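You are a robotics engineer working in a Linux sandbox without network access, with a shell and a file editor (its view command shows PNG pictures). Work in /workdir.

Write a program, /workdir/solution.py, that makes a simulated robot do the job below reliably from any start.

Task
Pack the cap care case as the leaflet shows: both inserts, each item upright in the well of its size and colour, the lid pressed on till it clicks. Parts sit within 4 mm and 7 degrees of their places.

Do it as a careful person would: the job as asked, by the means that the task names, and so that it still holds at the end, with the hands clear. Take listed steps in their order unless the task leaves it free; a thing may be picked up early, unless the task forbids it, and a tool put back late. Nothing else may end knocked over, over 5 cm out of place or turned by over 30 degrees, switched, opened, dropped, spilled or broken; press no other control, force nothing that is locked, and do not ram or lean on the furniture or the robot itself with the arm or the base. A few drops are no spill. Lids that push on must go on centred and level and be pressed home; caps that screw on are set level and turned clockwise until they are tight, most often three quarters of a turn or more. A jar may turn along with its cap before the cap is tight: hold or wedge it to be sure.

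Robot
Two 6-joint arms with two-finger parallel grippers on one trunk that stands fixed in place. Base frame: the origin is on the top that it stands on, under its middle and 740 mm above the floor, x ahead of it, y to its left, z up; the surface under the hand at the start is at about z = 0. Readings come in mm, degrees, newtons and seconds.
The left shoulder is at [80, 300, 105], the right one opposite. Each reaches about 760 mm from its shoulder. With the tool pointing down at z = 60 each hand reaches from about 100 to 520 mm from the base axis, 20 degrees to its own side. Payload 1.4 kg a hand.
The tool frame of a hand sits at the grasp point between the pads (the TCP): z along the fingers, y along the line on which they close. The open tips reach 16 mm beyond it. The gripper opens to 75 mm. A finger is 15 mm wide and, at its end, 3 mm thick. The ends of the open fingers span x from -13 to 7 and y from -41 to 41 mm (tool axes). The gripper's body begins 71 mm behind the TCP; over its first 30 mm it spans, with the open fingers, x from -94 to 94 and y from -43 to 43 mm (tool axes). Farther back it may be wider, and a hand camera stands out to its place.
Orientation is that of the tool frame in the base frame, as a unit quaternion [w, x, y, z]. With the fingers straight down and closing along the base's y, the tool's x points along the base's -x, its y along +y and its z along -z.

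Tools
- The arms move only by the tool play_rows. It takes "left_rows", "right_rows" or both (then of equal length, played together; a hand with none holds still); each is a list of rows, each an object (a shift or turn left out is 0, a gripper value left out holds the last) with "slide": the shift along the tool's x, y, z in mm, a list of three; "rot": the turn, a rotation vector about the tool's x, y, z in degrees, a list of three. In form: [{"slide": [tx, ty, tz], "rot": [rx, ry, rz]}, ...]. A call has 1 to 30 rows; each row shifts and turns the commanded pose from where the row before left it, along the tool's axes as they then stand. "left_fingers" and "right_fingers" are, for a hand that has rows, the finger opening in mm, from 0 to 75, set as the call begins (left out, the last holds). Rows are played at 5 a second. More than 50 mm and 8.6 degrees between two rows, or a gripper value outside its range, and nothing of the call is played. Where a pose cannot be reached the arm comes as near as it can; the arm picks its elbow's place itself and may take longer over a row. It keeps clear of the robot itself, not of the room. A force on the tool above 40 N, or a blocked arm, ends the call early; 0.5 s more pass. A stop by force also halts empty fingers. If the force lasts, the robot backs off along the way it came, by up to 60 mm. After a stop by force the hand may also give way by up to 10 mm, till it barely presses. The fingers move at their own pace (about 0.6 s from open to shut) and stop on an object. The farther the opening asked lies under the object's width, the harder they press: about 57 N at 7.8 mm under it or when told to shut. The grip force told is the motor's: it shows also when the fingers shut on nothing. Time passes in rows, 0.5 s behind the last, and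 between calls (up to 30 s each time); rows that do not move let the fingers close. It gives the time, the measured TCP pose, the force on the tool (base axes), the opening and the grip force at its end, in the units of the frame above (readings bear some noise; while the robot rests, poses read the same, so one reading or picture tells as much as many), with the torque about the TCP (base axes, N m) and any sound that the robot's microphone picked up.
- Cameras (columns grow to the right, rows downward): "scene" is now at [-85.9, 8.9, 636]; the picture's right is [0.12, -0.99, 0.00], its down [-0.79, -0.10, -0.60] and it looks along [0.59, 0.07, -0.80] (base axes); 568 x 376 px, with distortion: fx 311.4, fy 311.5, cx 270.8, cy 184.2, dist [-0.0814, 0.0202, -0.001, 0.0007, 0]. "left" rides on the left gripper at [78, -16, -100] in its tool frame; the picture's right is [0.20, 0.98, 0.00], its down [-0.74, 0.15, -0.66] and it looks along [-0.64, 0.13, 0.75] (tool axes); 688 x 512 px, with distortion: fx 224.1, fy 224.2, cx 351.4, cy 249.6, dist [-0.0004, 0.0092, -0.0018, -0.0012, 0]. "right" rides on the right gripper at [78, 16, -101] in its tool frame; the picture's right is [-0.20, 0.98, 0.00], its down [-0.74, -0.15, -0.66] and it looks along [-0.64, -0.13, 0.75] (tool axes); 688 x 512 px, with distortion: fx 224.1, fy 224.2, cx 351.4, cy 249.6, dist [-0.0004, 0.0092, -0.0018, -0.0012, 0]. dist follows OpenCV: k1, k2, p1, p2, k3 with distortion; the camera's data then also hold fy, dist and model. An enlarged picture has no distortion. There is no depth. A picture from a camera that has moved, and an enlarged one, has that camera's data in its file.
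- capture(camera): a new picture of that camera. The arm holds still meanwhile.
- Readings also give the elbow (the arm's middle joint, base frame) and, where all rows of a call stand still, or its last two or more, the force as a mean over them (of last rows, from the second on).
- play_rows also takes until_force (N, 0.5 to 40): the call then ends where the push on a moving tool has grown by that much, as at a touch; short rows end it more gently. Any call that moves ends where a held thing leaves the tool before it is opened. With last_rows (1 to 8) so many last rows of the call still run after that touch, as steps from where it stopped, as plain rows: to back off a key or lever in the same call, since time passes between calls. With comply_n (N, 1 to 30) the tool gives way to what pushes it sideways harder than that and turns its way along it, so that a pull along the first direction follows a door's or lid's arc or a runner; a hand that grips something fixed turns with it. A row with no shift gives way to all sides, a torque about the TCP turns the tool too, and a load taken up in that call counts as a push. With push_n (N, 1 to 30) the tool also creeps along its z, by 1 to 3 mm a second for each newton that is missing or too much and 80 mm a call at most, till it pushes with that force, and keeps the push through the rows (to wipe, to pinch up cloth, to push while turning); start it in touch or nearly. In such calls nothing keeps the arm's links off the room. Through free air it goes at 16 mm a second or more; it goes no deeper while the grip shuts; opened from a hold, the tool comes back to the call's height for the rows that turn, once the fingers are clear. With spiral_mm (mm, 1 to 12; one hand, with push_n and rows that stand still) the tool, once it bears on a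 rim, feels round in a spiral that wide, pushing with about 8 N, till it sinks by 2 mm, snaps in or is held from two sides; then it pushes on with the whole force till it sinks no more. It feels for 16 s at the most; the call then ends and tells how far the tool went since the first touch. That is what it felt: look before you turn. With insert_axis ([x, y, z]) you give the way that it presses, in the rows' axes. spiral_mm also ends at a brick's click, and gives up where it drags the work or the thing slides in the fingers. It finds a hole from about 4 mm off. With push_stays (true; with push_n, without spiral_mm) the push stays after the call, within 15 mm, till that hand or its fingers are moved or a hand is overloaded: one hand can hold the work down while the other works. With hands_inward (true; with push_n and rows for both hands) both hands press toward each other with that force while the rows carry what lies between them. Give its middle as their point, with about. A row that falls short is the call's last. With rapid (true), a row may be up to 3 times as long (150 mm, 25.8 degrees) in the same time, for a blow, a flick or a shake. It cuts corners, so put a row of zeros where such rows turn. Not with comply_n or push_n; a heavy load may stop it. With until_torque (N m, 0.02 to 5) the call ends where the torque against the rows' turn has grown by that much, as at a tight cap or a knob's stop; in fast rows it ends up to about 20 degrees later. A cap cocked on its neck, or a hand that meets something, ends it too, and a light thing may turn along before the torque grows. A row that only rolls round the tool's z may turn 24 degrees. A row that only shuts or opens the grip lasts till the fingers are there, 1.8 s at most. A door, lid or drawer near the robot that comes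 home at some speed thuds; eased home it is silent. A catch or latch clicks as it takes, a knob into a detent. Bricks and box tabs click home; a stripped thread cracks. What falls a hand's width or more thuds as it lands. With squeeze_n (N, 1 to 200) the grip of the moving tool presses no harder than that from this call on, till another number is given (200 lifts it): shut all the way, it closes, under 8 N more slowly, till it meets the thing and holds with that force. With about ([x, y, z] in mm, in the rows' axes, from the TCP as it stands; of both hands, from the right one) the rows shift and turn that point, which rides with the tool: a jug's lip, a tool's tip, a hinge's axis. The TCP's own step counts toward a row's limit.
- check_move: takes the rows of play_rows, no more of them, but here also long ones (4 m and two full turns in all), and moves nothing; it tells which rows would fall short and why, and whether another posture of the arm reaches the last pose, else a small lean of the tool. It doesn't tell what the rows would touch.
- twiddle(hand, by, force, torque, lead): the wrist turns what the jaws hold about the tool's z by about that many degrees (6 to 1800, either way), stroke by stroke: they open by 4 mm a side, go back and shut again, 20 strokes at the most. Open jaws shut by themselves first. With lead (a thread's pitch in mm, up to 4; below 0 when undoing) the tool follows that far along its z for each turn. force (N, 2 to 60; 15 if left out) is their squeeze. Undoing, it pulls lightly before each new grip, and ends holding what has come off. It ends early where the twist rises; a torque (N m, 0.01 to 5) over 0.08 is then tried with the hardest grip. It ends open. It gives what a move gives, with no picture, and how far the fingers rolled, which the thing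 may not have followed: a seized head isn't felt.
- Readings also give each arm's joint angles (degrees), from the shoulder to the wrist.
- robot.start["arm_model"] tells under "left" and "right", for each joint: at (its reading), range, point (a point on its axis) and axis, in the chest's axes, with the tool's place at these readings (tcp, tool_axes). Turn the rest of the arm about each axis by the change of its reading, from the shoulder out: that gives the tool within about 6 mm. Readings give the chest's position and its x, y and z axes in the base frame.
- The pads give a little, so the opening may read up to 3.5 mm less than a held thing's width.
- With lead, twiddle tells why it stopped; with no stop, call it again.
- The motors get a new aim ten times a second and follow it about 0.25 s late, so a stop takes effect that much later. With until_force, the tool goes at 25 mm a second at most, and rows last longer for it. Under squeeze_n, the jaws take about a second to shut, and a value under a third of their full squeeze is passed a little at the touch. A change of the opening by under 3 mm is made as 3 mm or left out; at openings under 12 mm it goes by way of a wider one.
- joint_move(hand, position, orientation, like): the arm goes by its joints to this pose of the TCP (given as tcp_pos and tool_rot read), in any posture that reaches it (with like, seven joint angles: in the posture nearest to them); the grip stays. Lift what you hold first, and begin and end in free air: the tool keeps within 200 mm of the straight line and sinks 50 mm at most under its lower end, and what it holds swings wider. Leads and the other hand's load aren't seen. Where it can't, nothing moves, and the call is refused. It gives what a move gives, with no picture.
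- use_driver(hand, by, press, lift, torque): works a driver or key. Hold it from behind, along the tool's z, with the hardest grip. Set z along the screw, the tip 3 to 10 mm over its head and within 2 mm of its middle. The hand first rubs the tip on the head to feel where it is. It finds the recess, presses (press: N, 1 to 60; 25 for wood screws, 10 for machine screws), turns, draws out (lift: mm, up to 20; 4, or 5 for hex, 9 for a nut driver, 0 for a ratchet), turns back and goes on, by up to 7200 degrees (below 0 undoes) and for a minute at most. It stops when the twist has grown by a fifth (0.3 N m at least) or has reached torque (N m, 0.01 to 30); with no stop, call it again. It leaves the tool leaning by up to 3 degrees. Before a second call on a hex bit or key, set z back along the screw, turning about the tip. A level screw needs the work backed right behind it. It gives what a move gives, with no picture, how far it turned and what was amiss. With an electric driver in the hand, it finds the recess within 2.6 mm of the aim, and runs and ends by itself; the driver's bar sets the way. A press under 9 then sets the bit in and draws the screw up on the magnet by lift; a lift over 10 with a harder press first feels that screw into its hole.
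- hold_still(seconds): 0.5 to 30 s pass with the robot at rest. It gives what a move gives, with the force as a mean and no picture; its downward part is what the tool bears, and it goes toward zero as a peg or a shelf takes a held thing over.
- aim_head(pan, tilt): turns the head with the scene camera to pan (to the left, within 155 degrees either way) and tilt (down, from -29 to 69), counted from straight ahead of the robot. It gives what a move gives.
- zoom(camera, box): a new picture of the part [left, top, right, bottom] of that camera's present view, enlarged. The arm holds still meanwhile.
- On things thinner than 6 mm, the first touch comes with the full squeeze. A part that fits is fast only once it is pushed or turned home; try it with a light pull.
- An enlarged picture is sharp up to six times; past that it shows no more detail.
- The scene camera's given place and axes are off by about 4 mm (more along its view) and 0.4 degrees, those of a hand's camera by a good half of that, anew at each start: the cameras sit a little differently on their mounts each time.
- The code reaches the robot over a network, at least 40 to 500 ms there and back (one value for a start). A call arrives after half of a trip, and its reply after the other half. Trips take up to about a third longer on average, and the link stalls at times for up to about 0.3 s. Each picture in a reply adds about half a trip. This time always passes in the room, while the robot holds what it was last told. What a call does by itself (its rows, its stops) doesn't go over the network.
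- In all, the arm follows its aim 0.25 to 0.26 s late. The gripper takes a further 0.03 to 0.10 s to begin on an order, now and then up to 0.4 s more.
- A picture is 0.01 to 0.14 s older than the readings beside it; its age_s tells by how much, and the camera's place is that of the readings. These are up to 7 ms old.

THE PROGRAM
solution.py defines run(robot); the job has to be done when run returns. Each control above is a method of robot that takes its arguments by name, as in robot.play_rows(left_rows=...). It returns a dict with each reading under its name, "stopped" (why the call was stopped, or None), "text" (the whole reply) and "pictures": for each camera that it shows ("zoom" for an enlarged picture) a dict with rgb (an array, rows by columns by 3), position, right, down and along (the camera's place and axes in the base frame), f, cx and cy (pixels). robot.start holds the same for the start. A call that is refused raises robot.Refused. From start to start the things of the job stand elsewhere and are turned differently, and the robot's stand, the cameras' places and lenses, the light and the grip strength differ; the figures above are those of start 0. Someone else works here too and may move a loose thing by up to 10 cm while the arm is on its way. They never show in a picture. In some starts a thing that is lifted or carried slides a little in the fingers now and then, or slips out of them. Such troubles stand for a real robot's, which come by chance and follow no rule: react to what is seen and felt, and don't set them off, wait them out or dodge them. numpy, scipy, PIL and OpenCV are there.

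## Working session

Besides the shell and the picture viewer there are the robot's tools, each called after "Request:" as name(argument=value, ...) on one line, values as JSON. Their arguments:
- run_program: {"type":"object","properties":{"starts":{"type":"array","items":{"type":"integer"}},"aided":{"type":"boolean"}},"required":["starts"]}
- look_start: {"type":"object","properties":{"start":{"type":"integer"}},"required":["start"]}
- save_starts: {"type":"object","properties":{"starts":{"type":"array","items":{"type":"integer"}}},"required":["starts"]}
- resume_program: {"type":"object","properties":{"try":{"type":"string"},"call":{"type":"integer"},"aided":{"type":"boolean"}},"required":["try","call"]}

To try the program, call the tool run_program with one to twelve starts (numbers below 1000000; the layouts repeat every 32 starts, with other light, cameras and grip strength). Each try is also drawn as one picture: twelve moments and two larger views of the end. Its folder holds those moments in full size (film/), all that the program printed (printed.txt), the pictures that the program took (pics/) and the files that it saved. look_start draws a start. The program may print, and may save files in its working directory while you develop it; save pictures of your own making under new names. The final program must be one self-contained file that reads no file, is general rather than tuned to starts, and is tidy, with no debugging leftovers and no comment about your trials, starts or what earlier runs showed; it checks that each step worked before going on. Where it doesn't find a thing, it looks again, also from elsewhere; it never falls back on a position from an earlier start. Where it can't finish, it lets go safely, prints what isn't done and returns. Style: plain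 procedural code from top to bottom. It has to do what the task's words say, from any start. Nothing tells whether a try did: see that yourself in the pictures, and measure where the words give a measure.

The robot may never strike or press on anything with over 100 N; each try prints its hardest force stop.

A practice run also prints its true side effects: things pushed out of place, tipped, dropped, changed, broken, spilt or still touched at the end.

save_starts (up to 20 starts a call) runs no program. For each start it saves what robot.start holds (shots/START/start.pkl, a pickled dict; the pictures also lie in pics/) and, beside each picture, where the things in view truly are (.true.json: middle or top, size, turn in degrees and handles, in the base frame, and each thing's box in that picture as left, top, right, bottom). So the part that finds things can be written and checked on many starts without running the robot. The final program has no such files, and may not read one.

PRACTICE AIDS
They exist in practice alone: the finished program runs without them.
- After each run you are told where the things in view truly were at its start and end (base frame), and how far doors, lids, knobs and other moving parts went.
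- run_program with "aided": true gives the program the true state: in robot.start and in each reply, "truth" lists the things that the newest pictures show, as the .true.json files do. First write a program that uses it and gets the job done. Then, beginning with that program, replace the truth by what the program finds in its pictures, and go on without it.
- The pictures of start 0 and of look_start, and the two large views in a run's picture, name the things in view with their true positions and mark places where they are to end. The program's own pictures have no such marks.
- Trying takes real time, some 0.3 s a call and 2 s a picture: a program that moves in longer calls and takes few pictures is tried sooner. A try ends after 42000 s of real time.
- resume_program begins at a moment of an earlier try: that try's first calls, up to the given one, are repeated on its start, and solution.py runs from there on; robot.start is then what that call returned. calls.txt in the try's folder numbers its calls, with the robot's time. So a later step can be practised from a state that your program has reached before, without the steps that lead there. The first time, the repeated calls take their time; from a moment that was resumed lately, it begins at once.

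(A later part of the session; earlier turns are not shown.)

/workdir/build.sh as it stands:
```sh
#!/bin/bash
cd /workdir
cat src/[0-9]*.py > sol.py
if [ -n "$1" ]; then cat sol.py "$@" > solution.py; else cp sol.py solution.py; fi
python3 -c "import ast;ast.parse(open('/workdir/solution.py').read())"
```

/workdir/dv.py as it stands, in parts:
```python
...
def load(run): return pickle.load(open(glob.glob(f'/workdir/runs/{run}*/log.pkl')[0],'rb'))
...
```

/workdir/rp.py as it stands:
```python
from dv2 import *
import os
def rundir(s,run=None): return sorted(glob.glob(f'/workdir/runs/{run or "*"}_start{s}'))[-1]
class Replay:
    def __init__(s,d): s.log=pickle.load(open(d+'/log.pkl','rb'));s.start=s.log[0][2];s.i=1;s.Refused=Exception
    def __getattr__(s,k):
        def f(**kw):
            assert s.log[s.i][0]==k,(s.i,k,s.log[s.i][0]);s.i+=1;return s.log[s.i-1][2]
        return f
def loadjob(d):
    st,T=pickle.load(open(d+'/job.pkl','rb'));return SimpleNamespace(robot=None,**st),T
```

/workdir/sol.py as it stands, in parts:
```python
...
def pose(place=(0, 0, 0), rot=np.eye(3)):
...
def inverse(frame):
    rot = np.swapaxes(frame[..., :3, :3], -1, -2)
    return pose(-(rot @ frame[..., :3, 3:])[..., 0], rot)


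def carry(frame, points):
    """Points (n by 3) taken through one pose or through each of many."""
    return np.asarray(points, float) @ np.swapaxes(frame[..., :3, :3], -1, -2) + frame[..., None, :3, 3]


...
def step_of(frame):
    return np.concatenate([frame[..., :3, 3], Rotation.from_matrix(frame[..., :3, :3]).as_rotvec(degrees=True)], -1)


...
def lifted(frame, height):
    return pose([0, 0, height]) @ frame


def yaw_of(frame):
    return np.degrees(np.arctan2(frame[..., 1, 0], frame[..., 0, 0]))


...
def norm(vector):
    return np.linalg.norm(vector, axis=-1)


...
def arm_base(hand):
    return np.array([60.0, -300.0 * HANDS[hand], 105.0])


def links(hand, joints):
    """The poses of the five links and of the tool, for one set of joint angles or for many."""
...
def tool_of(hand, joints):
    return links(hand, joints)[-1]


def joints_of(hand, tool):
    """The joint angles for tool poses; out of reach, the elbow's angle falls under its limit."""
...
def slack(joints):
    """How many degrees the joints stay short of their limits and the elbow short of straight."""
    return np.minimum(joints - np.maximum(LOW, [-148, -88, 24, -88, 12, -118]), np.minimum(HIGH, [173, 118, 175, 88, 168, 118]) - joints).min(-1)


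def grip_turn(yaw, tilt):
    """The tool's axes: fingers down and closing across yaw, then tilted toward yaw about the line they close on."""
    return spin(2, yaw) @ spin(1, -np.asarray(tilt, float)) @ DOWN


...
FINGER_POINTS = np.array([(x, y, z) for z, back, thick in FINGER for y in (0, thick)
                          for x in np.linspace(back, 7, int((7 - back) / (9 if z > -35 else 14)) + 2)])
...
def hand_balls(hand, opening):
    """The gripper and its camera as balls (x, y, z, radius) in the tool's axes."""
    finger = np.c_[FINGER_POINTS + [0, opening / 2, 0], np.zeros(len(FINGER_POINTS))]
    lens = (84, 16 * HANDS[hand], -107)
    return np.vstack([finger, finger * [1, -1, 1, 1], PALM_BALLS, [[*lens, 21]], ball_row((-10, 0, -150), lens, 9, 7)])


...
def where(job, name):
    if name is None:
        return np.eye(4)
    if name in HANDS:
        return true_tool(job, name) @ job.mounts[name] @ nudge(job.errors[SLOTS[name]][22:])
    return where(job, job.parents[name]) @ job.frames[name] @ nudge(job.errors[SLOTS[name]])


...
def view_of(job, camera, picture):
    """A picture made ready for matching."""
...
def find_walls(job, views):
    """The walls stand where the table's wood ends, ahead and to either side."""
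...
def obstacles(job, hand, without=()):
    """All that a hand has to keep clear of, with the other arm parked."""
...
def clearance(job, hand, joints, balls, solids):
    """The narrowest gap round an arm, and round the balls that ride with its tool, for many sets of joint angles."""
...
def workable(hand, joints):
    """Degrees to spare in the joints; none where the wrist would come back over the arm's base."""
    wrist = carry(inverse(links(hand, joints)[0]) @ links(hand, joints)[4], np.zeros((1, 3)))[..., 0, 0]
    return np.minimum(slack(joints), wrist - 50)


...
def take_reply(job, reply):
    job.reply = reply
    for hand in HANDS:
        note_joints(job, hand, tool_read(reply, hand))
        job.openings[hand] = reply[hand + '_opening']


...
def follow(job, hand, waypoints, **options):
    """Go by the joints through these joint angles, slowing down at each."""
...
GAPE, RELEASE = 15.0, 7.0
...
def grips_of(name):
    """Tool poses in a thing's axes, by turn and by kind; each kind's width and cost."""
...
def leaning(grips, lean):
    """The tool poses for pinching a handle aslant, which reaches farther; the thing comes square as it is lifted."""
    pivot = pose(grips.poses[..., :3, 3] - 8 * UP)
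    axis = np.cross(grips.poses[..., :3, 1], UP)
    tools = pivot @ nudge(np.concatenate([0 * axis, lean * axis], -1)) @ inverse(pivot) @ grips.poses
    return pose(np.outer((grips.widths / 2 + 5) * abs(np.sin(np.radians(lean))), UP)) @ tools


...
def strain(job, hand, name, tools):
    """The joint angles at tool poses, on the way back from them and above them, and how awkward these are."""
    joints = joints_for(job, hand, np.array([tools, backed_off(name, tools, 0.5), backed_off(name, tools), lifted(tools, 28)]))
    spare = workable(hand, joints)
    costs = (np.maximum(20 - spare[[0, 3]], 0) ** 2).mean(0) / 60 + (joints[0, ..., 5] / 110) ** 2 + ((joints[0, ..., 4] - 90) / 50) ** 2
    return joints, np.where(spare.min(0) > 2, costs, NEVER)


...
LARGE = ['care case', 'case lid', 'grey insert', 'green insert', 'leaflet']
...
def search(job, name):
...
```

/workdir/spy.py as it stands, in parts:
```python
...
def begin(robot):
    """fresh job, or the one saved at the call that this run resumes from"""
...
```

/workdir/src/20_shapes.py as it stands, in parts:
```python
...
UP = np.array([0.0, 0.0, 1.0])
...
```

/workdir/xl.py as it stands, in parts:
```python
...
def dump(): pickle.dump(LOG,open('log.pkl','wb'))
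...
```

View /workdir/pics/m.png

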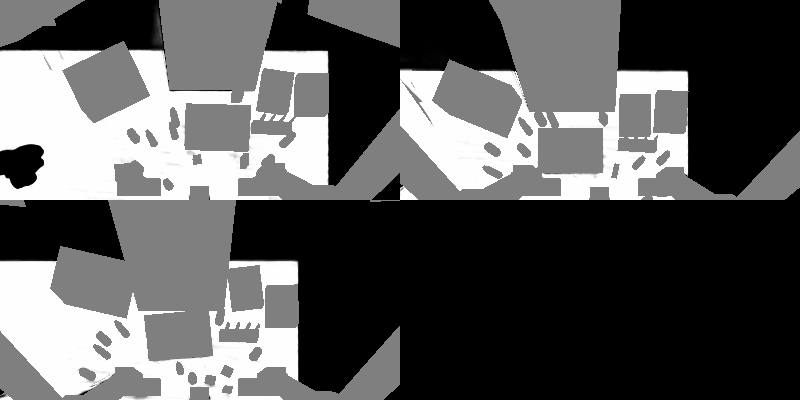

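```bash
cd /workdir; cat > t2.py <<'E'
from rp import *
d=rundir(34,'01[567]');job,T=loadjob(d);print(d,[w[:,3] for w in job.walls])
R=Replay(d);V=[]
for i,(k,kw,r) in enumerate(R.log[1:]):
      if 'left_tcp_pos' in r: take_reply(job,r)
      if k in('zoom','capture') and kw['camera']=='scene': c=kw['camera'];V.append(view_of(job,c,r['pictures'].get('zoom') or r['pictures'][c]))
find_walls(job,V);print([w[:,3] for w in job.walls])
E
OMP_NUM_THREADS=1 python3 t2.py; sed -i 's/^    if -job.walls\[0\]\[3,3\]<600.*$/    if s==34: job.walls[0][3,3]=-740\n    if s==52: settle(job,"lint refill",standing(349,-680))/' h8.py
export OMP_NUM_THREADS=1; (python3 h8.py $(seq 32 47) > /tmp/a.txt 2>&1 &) ; timeout 560 python3 h8.py $(seq 48 63) > /tmp/b.txt 2>&1; sleep 8; cat /tmp/a.txt /tmp/b.txt | cut -c1-260
```

```text
/workdir/runs/015_start34 [array([1500., 1500., 1000., -540., 1500.,   50.]), array([1500., -640., 1000.,  500., 1500.,   50.]), array([1500., 1500., 1000.,  500., -990.,   50.])]
[array([1500., 1500., 1000., -740., 1500.,   50.]), array([1500., -640., 1000.,  500., 1500.,   50.]), array([1500., 1500., 1000.,  500., -995.,   50.])]
32 0 14s grey :Br t24 c1.0 | case :l t16 L24 c5.9
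33 1 12s case :l t38 L8 c3.3
34 2 18s FAIL balm jar [[0, 0], [18, 22]] at [151. 300.] 0 | case :l t31 L8 c3.3
35 3 118s grey :r t8 L8 c1.1 | green:r t31 L8 c1.3 | case :Rl t31 L8 c1.9
36 4 13s grey :r t38 c5.2 | case :l t24 L16 c3.5
37 5 26s 
38 6 37s grey :r t38 c5.9 | case :l t31 L24 c6.8
39 7 34s 
40 8 15s case :l t44 L8 c5.1
41 9 33s grey :r t31 c5.2 | suede:r t44 c5.6
42 10 17s green:Br t24 c4.7 | grey :Rr t24 c0.6 | case :l t38 L16 c4.8
43 11 22s green:Rr t44 L8 c5.5
44 12 37s FAIL green insert [[0, 0], [3, 23]] at [ 508. -756.] -90 | grey :Rr t16 L16 c2.9 | case :Rl t-0 L16 c3.4
45 13 77s green:Rr t44 L16 c5.5 | case :Rl t8 L16 c2.8
46 14 16s case :Rl t8 L16 c2.9
47 15 29s green:r t50 L16 c7.8
48 16 14s grey :Br t31 c1.2 | green:Rr t31 c1.1 | case :l t38 L16 c4.8
49 17 13s green:r t38 L8 c2.3
50 18 17s grey :Rr t31 c0.6 | FAIL case lid [[0, 0], [33, 13]] at [549. 635.] 121
51 19 74s grey :r t24 c5.4 | balm :r t44 c6.8 | case :l t16 L8 c1.1
52 20 12s green:r t31 L8 c1.3 | case :l t44 L8 c5.4
53 21 98s grey :r t31 L8 c1.2 | green:r t44 L24 c9.4 | case :Rl t8 L8 c1.1
54 22 15s green:r t31 L8 c1.9 | stain:r t44 c5.7 | case :l t31 L16 c3.8
55 23 19s 
56 24 15s green:r t38 L16 c3.8 | case :Rl t8 L16 c2.9
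57 25 14s grey :r t31 L8 c1.3 | green:r t44 L16 c5.6 | FAIL lint refill [[0, 0], [0, 22]] at [ 137. -358.] -0 | case :Rl t24 c1.1
58 26 12s green:r t38 L8 c2.3
59 27 208s grey :Rr t16 c0.1 | case :Rl t31 L8 c1.6
60 28 13s stain:Rr t-40 c5.5
61 29 13s green:r t24 L8 c2.3 | case :l t24 L8 c1.5
62 30 20s green:Rr t31 c0.6 | grey :Rr t24 c0.4 | stain:Rr t-0 c0.7 | felt :Rr t8 c2.6 | lint :Rr t-15 c1.6 | case :l t31 L8 c3.7
```

```bash
cd /workdir; cat /tmp/b.txt | tail -1; cat > t3.py <<'E'
from rp import *
def dbg(s,n,h,tilts,leans=(0,)):
    job,T=loadjob(rundir(s,'01[567]'));sol.TILTS=tilts
    if s==34: job.walls[0][3,3]=-740
    g=grips_of(n);fr=where(job,n);S=obstacles(job,h,[n]);print(s,n,fr[:3,3],yaw_of(fr),'walls',job.walls[1][1,3])
    for lean in leans:
      tools=fr@leaning(g,lean)
      for k in range(len(g.widths)):
        if k>=len(tilts) and (n not in LARGE or g.widths[k]>25): break
        J,c=strain(job,h,n,tools[:,k]);w=workable(h,J);b=hand_balls(h,g.widths[k]+GAPE)
        cl=np.array([clearance(job,h,J[i],b,S) for i in range(4)]);own=np.array([clearance(job,h,J[i],b,[]) for i in range(4)])
        sc=np.minimum(w.min(0)-2,cl.min(0)-1);i=sc.argmax()
        if sc[i]>-12: print(' lean',lean,'k',k,'tilt',tilts[k%len(tilts)],'turn',i,'work',w[:,i].round(),'clear',cl[:,i].round(),'own',own[:,i].round(),J[0,i].round())
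dbg(34,'balm jar','left',(-55,-50,-40,-30,-15,0,15,30,45))
dbg(57,'lint refill','right',(-55,-50,-40,-30,-15,0,15,30,45))
dbg(44,'green insert','right',(38,44,50,56),(-32,-24,-16,16,24,32))
dbg(50,'case lid','left',(0,16,31,44,50),(-40,-32,-24,24,32,40))
E
OMP_NUM_THREADS=1 python3 t3.py | cut -c1-170
```

```text
62 30 20s green:Rr t31 c0.6 | grey :Rr t24 c0.4 | stain:Rr t-0 c0.7 | felt :Rr t8 c2.6 | lint :Rr t-15 c1.6 | case :l t31 L8 c3.7
34 balm jar [150.8  300.2    0.02] 0.05700491917500674 walls -640.0
 lean 0 k 0 tilt -55 turn 1 work [ 3. -2. -6. -4.] clear [-6. -1.  3. -6.] own [-6.  4. 10. -6.] [ -9.  25. 124.  85.  87.   1.]
 lean 0 k 1 tilt -50 turn 1 work [ 6.  2. -2. -0.] clear [-6.  1.  5. -6.] own [-6.  2.  9. -6.] [ -9.  21. 126.  82.  87.   2.]
 lean 0 k 4 tilt -15 turn 3 work [21. 16. 11. 13.] clear [-10.  -6.  -4. -11.] own [-10.  -6.  -4. -11.] [-22. -16. 142.  67.  85.  20.]
57 lint refill [ 137.22 -357.96    0.  ] -0.0333960359511562 walls -840.0
 lean 0 k 0 tilt -55 turn 19 work [ 2. -2. -7. -5.] clear [-8. -1. 10. -8.] own [-8.  7. 12. -8.] [-60.  22. 124.  86.  81.   7.]
 lean 0 k 1 tilt -50 turn 20 work [ 4. -0. -4. -2.] clear [-4.  0. 13. -1.] own [-1.  6. 13. -1.] [-51.  21. 124.  84.  85.   4.]
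 lean 0 k 2 tilt -40 turn 20 work [11.  7.  3.  5.] clear [-6.  3. 10. -4.] own [-6.  3. 10. -4.] [-50.  13. 129.  77.  86.   6.]
 lean 0 k 4 tilt -15 turn 18 work [19. 14. 10. 12.] clear [-5. -4.  1. -8.] own [-5. -4.  1. -8.] [-61. -17. 141.  69.  85.  25.]
44 green insert [ 507.5  -755.87    0.05] -90.23839936007292 walls -840.0
 lean -32 k 0 tilt 38 turn 0 work [37. 42. 47. 32.] clear [11. -1. 10. 11.] own [22. 35. 40. 40.] [-44.  52.  61.  20.  84. -48.]
 lean -32 k 1 tilt 44 turn 0 work [44. 49. 54. 40.] clear [ 9. -6. -5.  9.] own [22. 34. 40. 40.] [-46.  49.  68.  12.  78. -49.]
 lean -24 k 0 tilt 38 turn 0 work [23. 29. 33. 16.] clear [11.  1. 15. 14.] own [22. 36. 40. 40.] [-46.  58.  47.  33.  79. -45.]
 lean -24 k 1 tilt 44 turn 0 work [33. 38. 43. 28.] clear [10. -5. -1. 10.] own [22. 35. 40. 40.] [-47.  54.  57.  23.  74. -45.]
 lean -16 k 1 tilt 44 turn 0 work [17. 23. 28.  8.] clear [11. -4.  3. 11.] own [22. 36. 40. 40.] [-48.  61.  41.  37.  69. -42.]
50 case lid [549.09 634.7    0.15] 120.60654826255607 walls -440.0
 lean -40 k 0 tilt 0 turn 0 work [37. 38. 38. 36.] clear [40. 40. 40. 40.] own [40. 40. 40. 40.] [-40.  43.  66.  34.  83.  81.]
 lean -40 k 1 tilt 16 turn 0 work [33. 33. 32. 33.] clear [40. 40. 40. 40.] own [40. 40. 40. 40.] [-35.  40.  70.  32. 102.  85.]
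 lean -40 k 2 tilt 31 turn 0 work [29. 28. 27. 29.] clear [40. 40. 40. 40.] own [40. 40. 40. 40.] [-30.  42.  69.  33. 121.  89.]
 lean -40 k 3 tilt 44 turn 0 work [24. 22. 20. 24.] clear [40. 40. 40. 40.] own [40. 40. 40. 40.] [-26.  46.  63.  38. 136.  94.]
 lean -40 k 4 tilt 50 turn 0 work [21. 18. 15. 21.] clear [40. 40. 40. 40.] own [40. 40. 40. 40.] [-24.  50.  58.  43. 143.  97.]
 lean -40 k 5 tilt 0 turn 0 work [36. 36. 36. 36.] clear [40. 40. 40. 40.] own [40. 40. 40. 40.] [-39.  42.  67.  33.  84.  82.]
 lean -40 k 6 tilt 16 turn 0 work [32. 31. 31. 32.] clear [40. 40. 40. 40.] own [40. 40. 40. 40.] [-33.  40.  70.  32. 104.  86.]
 lean -40 k 7 tilt 31 turn 0 work [27. 26. 25. 27.] clear [40. 40. 40. 40.] own [40. 40. 40. 40.] [-28.  42.  68.  35. 122.  91.]
 lean -40 k 8 tilt 44 turn 0 work [22. 20. 17. 22.] clear [40. 40. 40. 40.] own [40. 40. 40. 40.] [-24.  47.  61.  41. 137.  96.]
 lean -40 k 9 tilt 50 turn 0 work [18. 16. 12. 18.] clear [40. 40. 40. 40.] own [40. 40. 40. 40.] [-22.  51.  56.  46. 144. 100.]
 lean -40 k 10 tilt 0 turn 0 work [39. 39. 39. 35.] clear [40. 40. 40. 40.] own [40. 40. 40. 40.] [-42.  44.  65.  35.  82.  79.]
 lean -40 k 11 tilt 16 turn 0 work [35. 34. 34. 35.] clear [40. 40. 40. 40.] own [40. 40. 40. 40.] [-37.  40.  70.  32. 101.  83.]
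 lean -40 k 12 tilt 31 turn 0 work [31. 29. 28. 31.] clear [40. 40. 40. 40.] own [40. 40. 40. 40.] [-31.  41.  69.  32. 120.  87.]
 lean -40 k 13 tilt 44 turn 0 work [26. 24. 22. 26.] clear [40. 40. 40. 40.] own [40. 40. 40. 40.] [-27.  45.  65.  36. 135.  92.]
 lean -40 k 14 tilt 50 turn 0 work [23. 21. 18. 23.] clear [40. 40. 40. 40.] own [40. 40. 40. 40.] [-26.  48.  61.  39. 142.  95.]
 lean -32 k 0 tilt 0 turn 0 work [22. 24. 25. 11.] clear [40. 40. 40. 40.] own [40. 40. 40. 40.] [-40.  52.  46.  53.  84.  80.]
 lean -32 k 1 tilt 16 turn 0 work [27. 29. 30. 17.] clear [40. 40. 40. 40.] own [40. 40. 40. 40.] [-35.  49.  51.  50. 103.  85.]
 lean -32 k 2 tilt 31 turn 0 work [25. 26. 26. 15.] clear [40. 40. 40. 40.] own [40. 40. 40. 40.] [-30.  50.  49.  52. 121.  89.]
 lean -32 k 3 tilt 44 turn 0 work [18. 17. 15.  5.] clear [40. 40. 40. 40.] own [40. 40. 40. 40.] [-26.  56.  42.  58. 135.  94.]
 lean -32 k 5 tilt 0 turn 0 work [24. 26. 27. 13.] clear [40. 40. 40. 40.] own [40. 40. 40. 40.] [-38.  51.  48.  52.  85.  82.]
 lean -32 k 6 tilt 16 turn 0 work [27. 29. 29. 17.] clear [40. 40. 40. 40.] own [40. 40. 40. 40.] [-33.  49.  51.  51. 104.  86.]
 lean -32 k 7 tilt 31 turn 0 work [24. 25. 25. 14.] clear [40. 40. 40. 40.] own [40. 40. 40. 40.] [-28.  51.  48.  54. 121.  91.]
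 lean -32 k 8 tilt 44 turn 0 work [15. 13. 10. -3.] clear [40. 40. 40. 40.] own [40. 40. 40. 40.] [-24.  57.  39.  61. 136.  96.]
 lean -32 k 10 tilt 0 turn 0 work [20. 22. 23.  8.] clear [40. 40. 40. 40.] own [40. 40. 40. 40.] [-42.  53.  44.  54.  83.  79.]
 lean -32 k 11 tilt 16 turn 0 work [27. 28. 29. 17.] clear [40. 40. 40. 40.] own [40. 40. 40. 40.] [-36.  49.  51.  50. 102.  83.]
 lean -32 k 12 tilt 31 turn 0 work [26. 27. 28. 17.] clear [40. 40. 40. 40.] own [40. 40. 40. 40.] [-31.  50.  50.  51. 120.  87.]
 lean -32 k 13 tilt 44 turn 0 work [21. 20. 19.  9.] clear [40. 40. 40. 40.] own [40. 40. 40. 40.] [-27.  54.  45.  55. 135.  92.]
 lean -32 k 14 tilt 50 turn 0 work [15. 13. 10. -0.] clear [40. 40. 40. 40.] own [40. 40. 40. 40.] [-26.  58.  39.  59. 141.  95.]
 lean 32 k 0 tilt 0 turn 1 work [27. 27. 27. 17.] clear [40. 40. 40. 40.] own [40. 40. 40. 40.] [-30.  50.  51.  51.  89. -91.]
 lean 32 k 1 tilt 16 turn 1 work [22. 21. 20. 14.] clear [40. 40. 40. 40.] own [40. 40. 40. 40.] [-35.  50.  49.  54.  71. -96.]
 lean 32 k 2 tilt 31 turn 1 work [15. 15. 13. -3.] clear [40. 40. 40. 40.] own [40. 40. 40. 40.] [ -40.   55.   39.   62.   53. -102.]
 lean 32 k 5 tilt 0 turn 1 work [25. 25. 25. 17.] clear [40. 40. 40. 40.] own [40. 40. 40. 40.] [-32.  50.  51.  51.  88. -93.]
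 lean 32 k 6 tilt 16 turn 1 work [20. 20. 19. 12.] clear [40. 40. 40. 40.] own [40. 40. 40. 40.] [-37.  50.  47.  55.  70. -98.]
 lean 32 k 10 tilt 0 turn 1 work [26. 28. 28. 17.] clear [40. 40. 40. 40.] own [40. 40. 40. 40.] [-28.  50.  50.  51.  90. -90.]
 lean 32 k 11 tilt 16 turn 1 work [23. 23. 22. 16.] clear [40. 40. 40. 40.] own [40. 40. 40. 40.] [-34.  49.  50.  53.  71. -95.]
 lean 32 k 12 tilt 31 turn 1 work [18. 16. 15.  4.] clear [40. 40. 40. 40.] own [40. 40. 40. 40.] [ -39.   54.   42.   59.   54. -100.]
 lean 40 k 0 tilt 0 turn 1 work [26. 26. 26. 26.] clear [40. 40. 40. 40.] own [40. 40. 40. 40.] [-30.  41.  69.  32.  90. -92.]
 lean 40 k 1 tilt 16 turn 1 work [22. 21. 21. 22.] clear [40. 40. 40. 40.] own [40. 40. 40. 40.] [-36.  41.  69.  35.  70. -96.]
 lean 40 k 2 tilt 31 turn 1 work [16. 15. 13. 16.] clear [40. 40. 40. 40.] own [40. 40. 40. 40.] [ -41.   45.   62.   41.   52. -102.]
 lean 40 k 3 tilt 44 turn 1 work [9. 6. 4. 9.] clear [40. 40. 40. 40.] own [40. 40. 40. 40.] [ -45.   53.   50.   53.   37. -109.]
 lean 40 k 4 tilt 50 turn 1 work [ 4.  1. -3.  1.] clear [40. 40. 40. 40.] own [40. 40. 40. 40.] [ -46.   59.   39.   62.   31. -114.]
 lean 40 k 5 tilt 0 turn 1 work [25. 25. 25. 25.] clear [40. 40. 40. 40.] own [40. 40. 40. 40.] [-32.  41.  69.  32.  88. -93.]
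 lean 40 k 6 tilt 16 turn 1 work [20. 20. 19. 20.] clear [40. 40. 40. 40.] own [40. 40. 40. 40.] [-37.  41.  68.  36.  69. -98.]
 lean 40 k 7 tilt 31 turn 1 work [15. 13. 12. 15.] clear [40. 40. 40. 40.] own [40. 40. 40. 40.] [ -42.   46.   60.   43.   51. -103.]
 lean 40 k 8 tilt 44 turn 1 work [7. 4. 1. 7.] clear [40. 40. 40. 40.] own [40. 40. 40. 40.] [ -46.   55.   46.   57.   37. -111.]
 lean 40 k 10 tilt 0 turn 1 work [28. 28. 28. 28.] clear [40. 40. 40. 40.] own [40. 40. 40. 40.] [-28.  41.  69.  32.  91. -90.]
 lean 40 k 11 tilt 16 turn 1 work [23. 23. 22. 23.] clear [40. 40. 40. 40.] own [40. 40. 40. 40.] [-34.  40.  69.  34.  71. -95.]
 lean 40 k 12 tilt 31 turn 1 work [18. 17. 15. 18.] clear [40. 40. 40. 40.] own [40. 40. 40. 40.] [ -39.   44.   64.   39.   53. -100.]
 lean 40 k 13 tilt 44 turn 1 work [11.  9.  6. 11.] clear [40. 40. 40. 40.] own [40. 40. 40. 40.] [ -43.   51.   54.   49.   38. -107.]
 lean 40 k 14 tilt 50 turn 1 work [7. 3. 0. 7.] clear [40. 40. 40. 40.] own [40. 40. 40. 40.] [ -44.   56.   45.   57.   32. -111.]
```

```bash
cd /workdir; ls runs/020*; tail -32 runs/020*/solution.py | cut -c1-220; python3 - <<'E'
import pickle,glob,collections,re
L=pickle.load(open(glob.glob('/workdir/runs/020*/log.pkl')[0],'rb'))
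c=collections.Counter()
ex={}
for k,kw,r in L:
    if k=='check_move':
        t=re.sub(r'[-\d.]+','#',r['text'])[:200];c[t]+=1;ex[t]=r
for t,n in c.most_common(4): print(n,ex[t]['text'][:420],list(ex[t].keys()))
E
```

```text
calls.txt
chk.pkl
film
film.png
pics
printed.txt
solution.py
    st=jobstate(job);st['reply']={k:v for k,v in st['reply'].items() if k!='pictures'}
    pickle.dump((st,job.robot.truth),open(f'snap{job.robot.n}.pkl','wb'))
def begin(robot):
    """fresh job, or the one saved at the call that this run resumes from"""
    if robot.start.get('time_s',1)==0:
        return new_job(Spy(robot)),False
    d,n=open('/workdir/resume.txt').read().split()
    st,T=pickle.load(open(f'/workdir/runs/{d}/snap{n}.pkl','rb'))
    spy=Spy(robot,int(n));spy.truth.update(T)
    return SimpleNamespace(robot=spy,**st),True
def finish(job):
    pickle.dump(job.robot.log,open('log.pkl','wb'));pickle.dump((jobstate(job),job.robot.truth),open('job.pkl','wb'))
def run(robot):
    job,res=begin(robot);out=[]
    try:
        rnd=np.random.default_rng(0)
        for hand in HANDS:
            j0=joints_of(hand,pose(arm_base(hand)*[1,1,0]+[300,0,150],grip_turn(0,10)))
            print(travel(job,hand,j0,fingers=50))
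            n=0
            while n<110:
                r=rnd.uniform(40,170);az=rnd.uniform(-100,100);yaw=az+rnd.uniform(-120,120);tilt=rnd.uniform(-45,45)
                t=pose(arm_base(hand)*[1,1,0]+[r*np.cos(np.radians(az)),r*np.sin(np.radians(az)),rnd.uniform(40,130)],grip_turn(yaw,tilt))
                j=joints_of(hand,t)
                if slack(j)<3 or workable(hand,j)<-30: continue
                n+=1
                mid=j0.copy();mid[[0,4,5]]=j[[0,4,5]]
                js=np.vstack([np.linspace(j0,mid,7),np.linspace(mid,j,25)[1:]]);T=tool_of(hand,js);T[0]=job.aims[hand]
                rows=[dict(slide=s[:3].tolist(),rot=s[3:].tolist()) for s in step_of(inverse(T[:-1])@T[1:])]
                rep=robot.check_move(**{hand+'_rows':rows});out.append((hand,js[1:],rep['text']))
                if n<4 and hand=='left': print(list(rep.keys()),rep['text'][:600])
    finally: pickle.dump(out,open('chk.pkl','wb'))Traceback (most recent call last):
  File "<stdin>", line 2, in <module>
IndexError: list index out of range
```

```bash
cd /workdir; cat > t3.py <<'E'
from rp import *
import re,collections
O=pickle.load(open(glob.glob('runs/020*/chk.pkl')[0],'rb'))
c=collections.Counter();ex={}
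for h,js,t in O:
    k=re.sub(r'[-\d.]+','#',t)[:60];c[k]+=1;ex[k]=t
for k,n in c.most_common(5): print(n,ex[k][:520].replace('\n',' / '));print()
E
python3 t3.py
```

```text
125 every row is in reach

13 right hand would fall short: row 28, 29, 30 (row 28: the arm would meet the robot's body; short by 11.0 mm and 1.0 degrees; no clear posture reaches the last pose from here)

10 left hand would fall short: row 29, 30 (row 29: the arm would meet the robot's body; short by 9.0 mm and 0.0 degrees; no clear posture reaches the last pose from here)

8 left hand would fall short: row 27, 28, 29, 30 (row 27: the arm would meet the robot's body; short by 12.0 mm and 1.0 degrees; no clear posture reaches the last pose from here)

8 left hand would fall short: row 28, 29, 30 (row 28: the arm would meet the robot's body; short by 5.0 mm and 0.0 degrees; no clear posture reaches the last pose from here)
```

```bash
cd /workdir; cat > e17.py <<'E'
def run(robot):
    job,res=begin(robot);out=[]
    import re
    try:
        hand='left'
        j0=joints_of(hand,pose(arm_base(hand)*[1,1,0]+[300,0,150],grip_turn(0,10)))
        follow(job,hand,[j0],fingers=53)
        for r,level in((91,20),(80,20)):
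          for tilt in(-60,-52,-44,-36,-28,-20,-12,-4,4,15):
            for yaw in(-90,-70,-50,-35,-20,0,20,35,50,70,90):
                R=grip_turn(yaw,tilt);t=pose(arm_base(hand)*[1,1,0]+[r,0,level+3.5-(FINGER_POINTS@R[2]).min()],R)
                j=joints_of(hand,t);ju=joints_of(hand,lifted(t,40))
                if min(slack(j),slack(ju))<0 or workable(hand,j)<-20: continue
                js=np.vstack([np.linspace(j0,ju,22),joints_of(hand,pose(np.outer((30,20,10,0),UP))@t)]);T=tool_of(hand,js);T[0]=job.aims[hand]
                rows=[dict(slide=s[:3].tolist(),rot=s[3:].tolist()) for s in step_of(inverse(T[:-1])@T[1:])]
                rep=robot.check_move(left_rows=rows);out.append((r,tilt,yaw,js[-5:],rep['text']))
    finally: pickle.dump(out,open('chk.pkl','wb'))
E
./build.sh spy.py e17.py
```

```text
(no output)
```

Request:
run_program(starts=[34], aided=true)

```text
start 34: the program ran to its end; ended at 57 s after 178 calls; force stops 0; side effects: none; picture: runs/030_start34/film.png
truly, at the start (base frame, mm): care case middle [345.0, -87.0, 16.0], turned -92.0 degrees; grey insert middle [525.0, -370.0, 21.0], turned -99.0 degrees; wash bottle middle [376.0, 117.0, 39.0], turned -89.0 degrees; rinse bottle middle [278.0, 228.0, 39.0], turned 18.0 degrees; proofer bottle middle [313.0, 123.0, 39.0], turned 9.0 degrees; wax jar middle [300.0, 319.0, 22.0], turned 34.0 degrees; paste jar middle [67.0, 152.0, 22.0], turned -73.0 degrees; balm jar middle [149.0, 300.0, 22.0], turned -93.0 degrees; green insert middle [510.0, -550.0, 21.0], turned -90.0 degrees; red fabric pen middle [352.0, -283.0, 44.0], turned -93.0 degrees; black fabric pen middle [349.0, -328.0, 44.0], turned -93.0 degrees; purple fabric pen middle [347.0, -372.0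, 44.0], turned -93.0 degrees; teal fabric pen middle [345.0, -417.0, 44.0], turned -93.0 degrees; suede eraser middle [188.0, 13.0, 22.0], turned 7.0 degrees; sweatband tape middle [180.0, -332.0, 21.0], turned -30.0 degrees; felt brush middle [497.0, -182.0, 22.0], turned 5.0 degrees
truly, at the end (base frame, mm): care case middle [345.0, -87.0, 16.0], turned -92.0 degrees; grey insert middle [525.0, -370.0, 21.0], turned -99.0 degrees; wash bottle middle [376.0, 117.0, 39.0], turned -89.0 degrees; rinse bottle middle [278.0, 228.0, 39.0], turned 18.0 degrees; proofer bottle middle [313.0, 123.0, 39.0], turned 9.0 degrees; wax jar middle [300.0, 319.0, 22.0], turned 34.0 degrees; paste jar middle [67.0, 152.0, 22.0], turned -73.0 degrees; balm jar middle [149.0, 300.0, 22.0], turned -93.0 degrees; green insert middle [510.0, -550.0, 21.0], turned -90.0 degrees; red fabric pen middle [352.0, -283.0, 44.0], turned -93.0 degrees; black fabric pen middle [349.0, -328.0, 44.0], turned -93.0 degrees; purple fabric pen middle [347.0, -372.0, 44.0], turned -93.0 degrees; teal fabric pen middle [345.0, -417.0, 44.0], turned -93.0 degrees; suede eraser middle [188.0, 13.0, 22.0], turned 7.0 degrees; sweatband tape middle [180.0, -332.0, 21.0], turned -30.0 degrees; felt brush middle [497.0, -182.0, 22.0], turned 5.0 degrees
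```

```bash
cd /workdir; cat > t3.py <<'E'
from rp import *
import re,collections
O=pickle.load(open(glob.glob('runs/030*/chk.pkl')[0],'rb'))
job,T=loadjob(rundir(34,'015'));job.errors[:]=0
rows=collections.defaultdict(list)
for r,tilt,yaw,js,t in O:
    own=clearance(job,'left',js,hand_balls('left',53),[]).min();w=workable('left',js).min()
    m=re.search(r'row (\d+): (.*?); short by ([\d.]+)',t)
    rows[r,tilt].append(f"{yaw}:{'ok' if not m else 'X'+m[3][:-2]}({own:.0f},{w:.0f})")
for k,v in rows.items(): print(k,' '.join(v))
E
python3 t3.py
```

```text
(91, -52) -90:X7(-26,0) 90:X4(-26,0)
(91, -44) -90:X6(-26,5) -70:ok(-26,4) -50:ok(-17,2) -35:ok(-12,1) -20:ok(-9,0) 20:ok(-5,0) 35:ok(-8,1) 50:ok(-17,2) 70:X4(-22,4) 90:X5(-26,5)
(91, -36) -90:X7(-28,7) -70:X3(-23,6) -50:X7(-22,5) -35:X9(-18,4) -20:X10(-15,4) 0:ok(-11,4) 20:ok(-10,4) 35:ok(-10,4) 50:ok(-15,5) 70:X5(-23,6) 90:X6(-28,7)
(91, -28) -90:X7(-30,7) -70:X7(-23,7) -50:X5(-28,7) -35:X5(-24,7) -20:X10(-22,6) 0:X7(-19,6) 20:ok(-17,6) 35:ok(-16,7) 50:ok(-14,7) 70:X8(-23,7) 90:X7(-30,7)
(91, -20) -90:X8(-34,8) -70:X9(-23,9) -50:X10(-26,9) -35:X10(-32,9) -20:X6(-30,9) 0:X4(-27,8) 20:ok(-24,9) 35:ok(-13,9) 50:ok(-11,9) 70:X9(-23,9) 90:X9(-34,8)
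(91, -12) -90:X8(-38,8) -70:X9(-21,10) -50:X5(-21,10) -35:X6(-40,11) -20:X4(-39,11) 0:X10(-37,11) 20:X6(-28,11) 35:ok(-13,11) 50:X4(-9,10) 70:X4(-21,10) 90:X9(-38,8)
(91, -4) -90:X9(-42,9) -70:X6(-29,11) -50:X9(-23,12) -35:X8(-35,13) -20:X11(-49,13) 0:X11(-48,13) 20:X8(-25,13) 35:ok(-19,13) 50:X8(-15,12) 70:X6(-29,11) 90:X10(-42,9)
(91, 4) -90:X10(-39,8) -70:X9(-35,11) -50:X10(-25,13) -35:X9(-35,14) -20:X8(-53,15) 0:X9(-53,15) 20:X10(-35,15) 35:X9(-16,14) 50:X10(-25,13) 70:X9(-35,11) 90:X10(-39,8)
(91, 15) -90:X10(-36,5) -70:X10(-41,9) -50:X7(-39,13) -35:X7(-34,15) -20:X8(-47,16) 0:X11(-53,17) 20:X8(-31,16) 35:X5(-30,15) 50:X5(-39,13) 70:X10(-41,9) 90:X10(-36,5)
(80, -44) -90:X6(-33,4) -70:X5(-31,3) -50:X9(-27,2) -35:X9(-19,1) -20:X4(-16,1) 0:ok(-13,0) 20:ok(-12,1) 35:X9(-18,1) 50:X4(-27,2) 70:X8(-30,3) 90:X7(-33,4)
(80, -36) -90:X7(-35,6) -70:X5(-30,6) -50:X9(-30,5) -35:X6(-26,4) -20:X8(-22,4) 0:X10(-19,4) 20:ok(-18,4) 35:X5(-19,4) 50:X10(-25,5) 70:X7(-30,6) 90:X8(-35,6)
(80, -28) -90:X8(-38,6) -70:X8(-31,7) -50:X10(-36,6) -35:X10(-32,6) -20:X4(-30,6) 0:X8(-27,6) 20:ok(-25,6) 35:X5(-19,6) 50:X10(-24,6) 70:X10(-31,7) 90:X10(-38,6)
(80, -20) -90:X8(-42,6) -70:X10(-31,7) -50:X10(-31,8) -35:X5(-40,8) -20:X9(-38,8) 0:X4(-35,8) 20:X9(-31,8) 35:X5(-16,8) 50:X10(-22,8) 70:X10(-31,7) 90:X10(-42,6)
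(80, -12) -90:X9(-46,7) -70:X10(-30,8) -50:X5(-24,9) -35:X11(-42,10) -20:X4(-47,10) 0:X11(-45,10) 20:X8(-29,10) 35:X7(-13,10) 50:X4(-19,9) 70:X4(-30,8) 90:X10(-46,7)
(80, -4) -90:X10(-44,7) -70:X5(-39,9) -50:X8(-25,10) -35:X11(-37,11) -20:X10(-57,12) 0:X10(-53,12) 20:X4(-26,12) 35:X9(-21,11) 50:X7(-25,10) 70:X5(-39,9) 90:X10(-44,7)
(80, 4) -90:X10(-45,6) -70:X8(-44,9) -50:X11(-35,11) -35:X11(-35,12) -20:X4(-54,13) 0:X6(-53,13) 20:X7(-35,13) 35:X11(-26,12) 50:X11(-35,11) 70:X8(-44,9) 90:X11(-45,6)
(80, 15) -90:X11(-43,3) -70:X11(-47,7) -50:X5(-45,10) -35:X8(-41,12) -20:X11(-47,14) 0:X4(-53,14) 20:X7(-34,14) 35:X5(-41,12) 50:X4(-45,10) 70:X11(-47,7) 90:X10(-43,3)
```

```bash
cd /workdir; cat > t3.py <<'E'
from rp import *
import re
from scipy.optimize import minimize
X=[]
for h,js,t in pickle.load(open(glob.glob('runs/020*/chk.pkl')[0],'rb')):
    m=re.search(r'row (\d+): (.*?); short by ([\d.]+)',t)
    if not m: X+=[(h,js[-1],50,1),(h,js[-3],50,1)]
    elif 'body' in m[2]:
        k=int(m[1])-1;X+=[(h,js[k],50,0)]+[(h,js[k-1],50,1)]*(k>0)
for r,tilt,yaw,js,t in pickle.load(open(glob.glob('runs/030*/chk.pkl')[0],'rb')):
    m=re.search(r'row (\d+): (.*?); short by ([\d.]+)',t)
    if not m: X+=[('left',js[-1],53,1),('left',js[0],53,1)]
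    elif 'body' in m[2] and int(m[1])>=22:
        k=int(m[1])-22;X+=[('left',js[k],53,0)]+[('left',js[k-1],53,1)]*(k>0)
    elif 'body' in m[2]: X+=[('left',js[0],53,0)]
def segd(p,a,b):
    t=np.clip((p-a)@(b-a)/((b-a)@(b-a)),0,1);return norm(p-a-t[:,None]*(b-a))
F=[];Y=[]
for h,j,o,y in X:
    L=links(h,j);B=hand_balls(h,o);P=carry(L[-1],B[:,:3]);nf=2*len(FINGER_POINTS);z=B[:,2]
    idx=np.arange(len(B));parts=[(idx<nf)&(z>-25),(idx<nf)&(z<=-25),(idx>=nf)&(idx<nf+24),idx==nf+27,idx>nf+27]
    b=arm_base(h);d=[segd(P,b-[0,0,105],b-[0,0,35]),segd(P,*carry(L[1],[[0,-15,0],[0,15,0]])),segd(P,*carry(L[1],[[0,0,0],[0,0,264]]))]
    F.append([(dd-B[:,3])[p].min() for dd in d for p in parts]);Y.append(y)
F=np.array(F);Y=np.array(Y);print(len(Y),Y.sum())
def loss(m): g=(F-m).min(1);return np.logaddexp(0,-(2*Y-1)*g/2).mean()
best=None
for s in range(12):
    m=np.percentile(F[Y==1],2,axis=0)+np.random.default_rng(s).normal(size=15)*4
    r=minimize(loss,m,method='Powell')
    if best is None or r.fun<best.fun: best=r
m=best.x;g=(F-m).min(1);print(best.fun,m.reshape(3,5),np.bincount((F-m).argmin(1)[Y==0],minlength=15).reshape(3,5))
print('ok but refused by model',np.sort(g[Y==1])[:12],'\nbad but allowed',np.sort(g[Y==0])[::-1][:20]);print(F[Y==1].min(0).reshape(3,5))
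E
python3 t3.py
```

```text
655 406
1.34787743176838 [[56.96 74.63 60.23 73.17 82.67]
 [41.96 41.45 53.32 38.49 34.33]
 [34.06 46.46 58.23 32.45 37.56]] [[14 16  0  0  0]
 [30 30  1  7  0]
 [ 0 56 15 80  0]]
ok but refused by model [-11.78  -8.99  -8.15  -6.45  -6.34  -5.03  -4.94  -4.84  -4.47  -3.92  -3.84  -3.58] 
bad but allowed [182.72 172.62 171.86 171.26 152.5  141.   138.49 111.01 108.24  37.96  35.52  23.26  19.59  16.39  12.16  10.88  10.17   8.57   5.76   5.24]
[[50.52 66.48 84.14 80.19 92.19]
 [37.02 33.98 41.55 39.17 51.17]
 [46.18 42.24 46.45 26.1  38.1 ]]
```

```bash
cd /workdir; sed -i 's|^def loss(m).*|keep=(Y==1)\|((F-F[Y==1].min(0)).min(1)<45);F=F[keep];Y=Y[keep]\ndef loss(m): g=(F-m).min(1);return np.log1p(np.logaddexp(0,-(2*Y-1)*g/1.5)).mean()|' t3.py; python3 t3.py
```

```text
655 406
0.1392755722520765 [[-17.57  63.47  88.62  78.06  91.17]
 [ 40.89  40.34  47.92  38.78   4.44]
 [ 46.44  45.32  43.36  31.45  39.31]] [[ 0  1  5  0  2]
 [25 34  1  7  0]
 [37 50  0 78  0]]
ok but refused by model [-6.37 -5.35 -3.87 -3.85 -3.47 -2.58 -1.74 -1.55 -1.49 -1.49 -1.14 -1.12] 
bad but allowed [43.67 39.07 26.05 22.52 20.79 13.34 13.15 11.88 10.51  9.57  6.76  6.23  5.01  4.86  4.81  4.05  4.03  3.29  2.68  2.12]
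[[50.52 66.48 84.14 80.19 92.19]
 [37.02 33.98 41.55 39.17 51.17]
 [46.18 42.24 46.45 26.1  38.1 ]]
```

```bash
cd /workdir; python3 - <<'E'
s=open('t3.py').read()
s=s[:s.index('def segd')]+'''
Y=np.array([x[3] for x in X]);D_=[]
for h,j,o,y in X:
    L=links(h,j);B=hand_balls(h,o);D_.append((carry(inverse(L[0])@L[-1],B[:,:3]),carry(inverse(L[1])@L[-1],B[:,:3]),B[:,3]))
A,U,Rr=[np.array(x) for x in zip(*D_)]
def gap(p):
    r=np.minimum(Rr,p[0])
    a=norm(U-np.clip(U,0,[0,0,264]))-p[1];b=norm(U-np.clip(U,[0,-p[2],0],[0,p[2],0]))-p[3];c=norm(A-np.clip(A,[0,0,-105],[0,0,-35]))-p[4]
    return (np.minimum(np.minimum(a,b),c)-r).min(1)
for p in ([9,45,15,41,60],[9,45,15,41,50],[9,44,15,41,50],[9,46,20,38,50],[12,44,15,41,50]):
    g=gap(p);print(p,np.sort(g[Y==1])[:14].round(),(g[Y==0]>0).sum(),(g[Y==0]>3).sum(),np.sort(g[Y==0])[::-1][9:24].round())
g=gap([9,45,15,41,50]);print([(X[i][1].round().tolist(),g[i].round()) for i in np.argsort(-g*(Y==0))[6:16]])
'''
open('t4.py','w').write(s)
E
python3 t4.py | sed 's/np.float64//g'
```

```text
[9, 45, 15, 41, 60] [-9. -7. -7. -5. -5. -4. -4. -4. -3. -3. -2. -2. -2. -2.] 41 28 [35. 32. 28. 22. 21. 14. 12. 10.  8.  7.  5.  5.  5.  4.  4.]
[9, 45, 15, 41, 50] [-7. -7. -5. -5. -4. -4. -3. -3. -2. -2. -2. -1. -1. -1.] 46 29 [42. 38. 28. 24. 21. 14. 12. 11. 10.  8.  7.  5.  5.  5.  4.]
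[9, 44, 15, 41, 50] [-7. -6. -4. -4. -4. -3. -2. -2. -2. -1. -1. -1. -0. -0.] 52 32 [43. 39. 29. 25. 22. 15. 13. 11. 11.  9.  7.  6.  6.  6.  5.]
[9, 46, 20, 38, 50] [-8. -6. -6. -6. -5. -4. -4. -3. -3. -3. -2. -2. -2. -2.] 38 25 [41. 37. 27. 23. 20. 13. 11. 11.  9.  7.  6.  4.  4.  4.  3.]
[12, 44, 15, 41, 50] [-9. -7. -7. -7. -6. -5. -5. -4. -4. -4. -3. -3. -3. -3.] 43 24 [40. 36. 29. 25. 22. 15. 11. 10.  8.  6.  6.  5.  4.  4.  3.]
[([103.0, 7.0, 91.0, 72.0, 115.0, -42.0], (140.0)), ([102.0, 7.0, 91.0, 72.0, 102.0, -17.0], (110.0)), ([114.0, 7.0, 91.0, 72.0, 99.0, -12.0], (108.0)), ([54.0, 17.0, 123.0, 80.0, 78.0, 13.0], (42.0)), ([-116.0, 16.0, 122.0, 83.0, 79.0, 11.0], (38.0)), ([-39.0, -3.0, 136.0, 70.0, 109.0, -35.0], (28.0)), ([-134.0, -10.0, 133.0, 76.0, 79.0, 19.0], (24.0)), ([22.0, -6.0, 136.0, 74.0, 72.0, 31.0], (21.0)), ([-87.0, -34.0, 140.0, 74.0, 71.0, -94.0], (14.0)), ([-64.0, 4.0, 130.0, 73.0, 100.0, -15.0], (12.0))]
```

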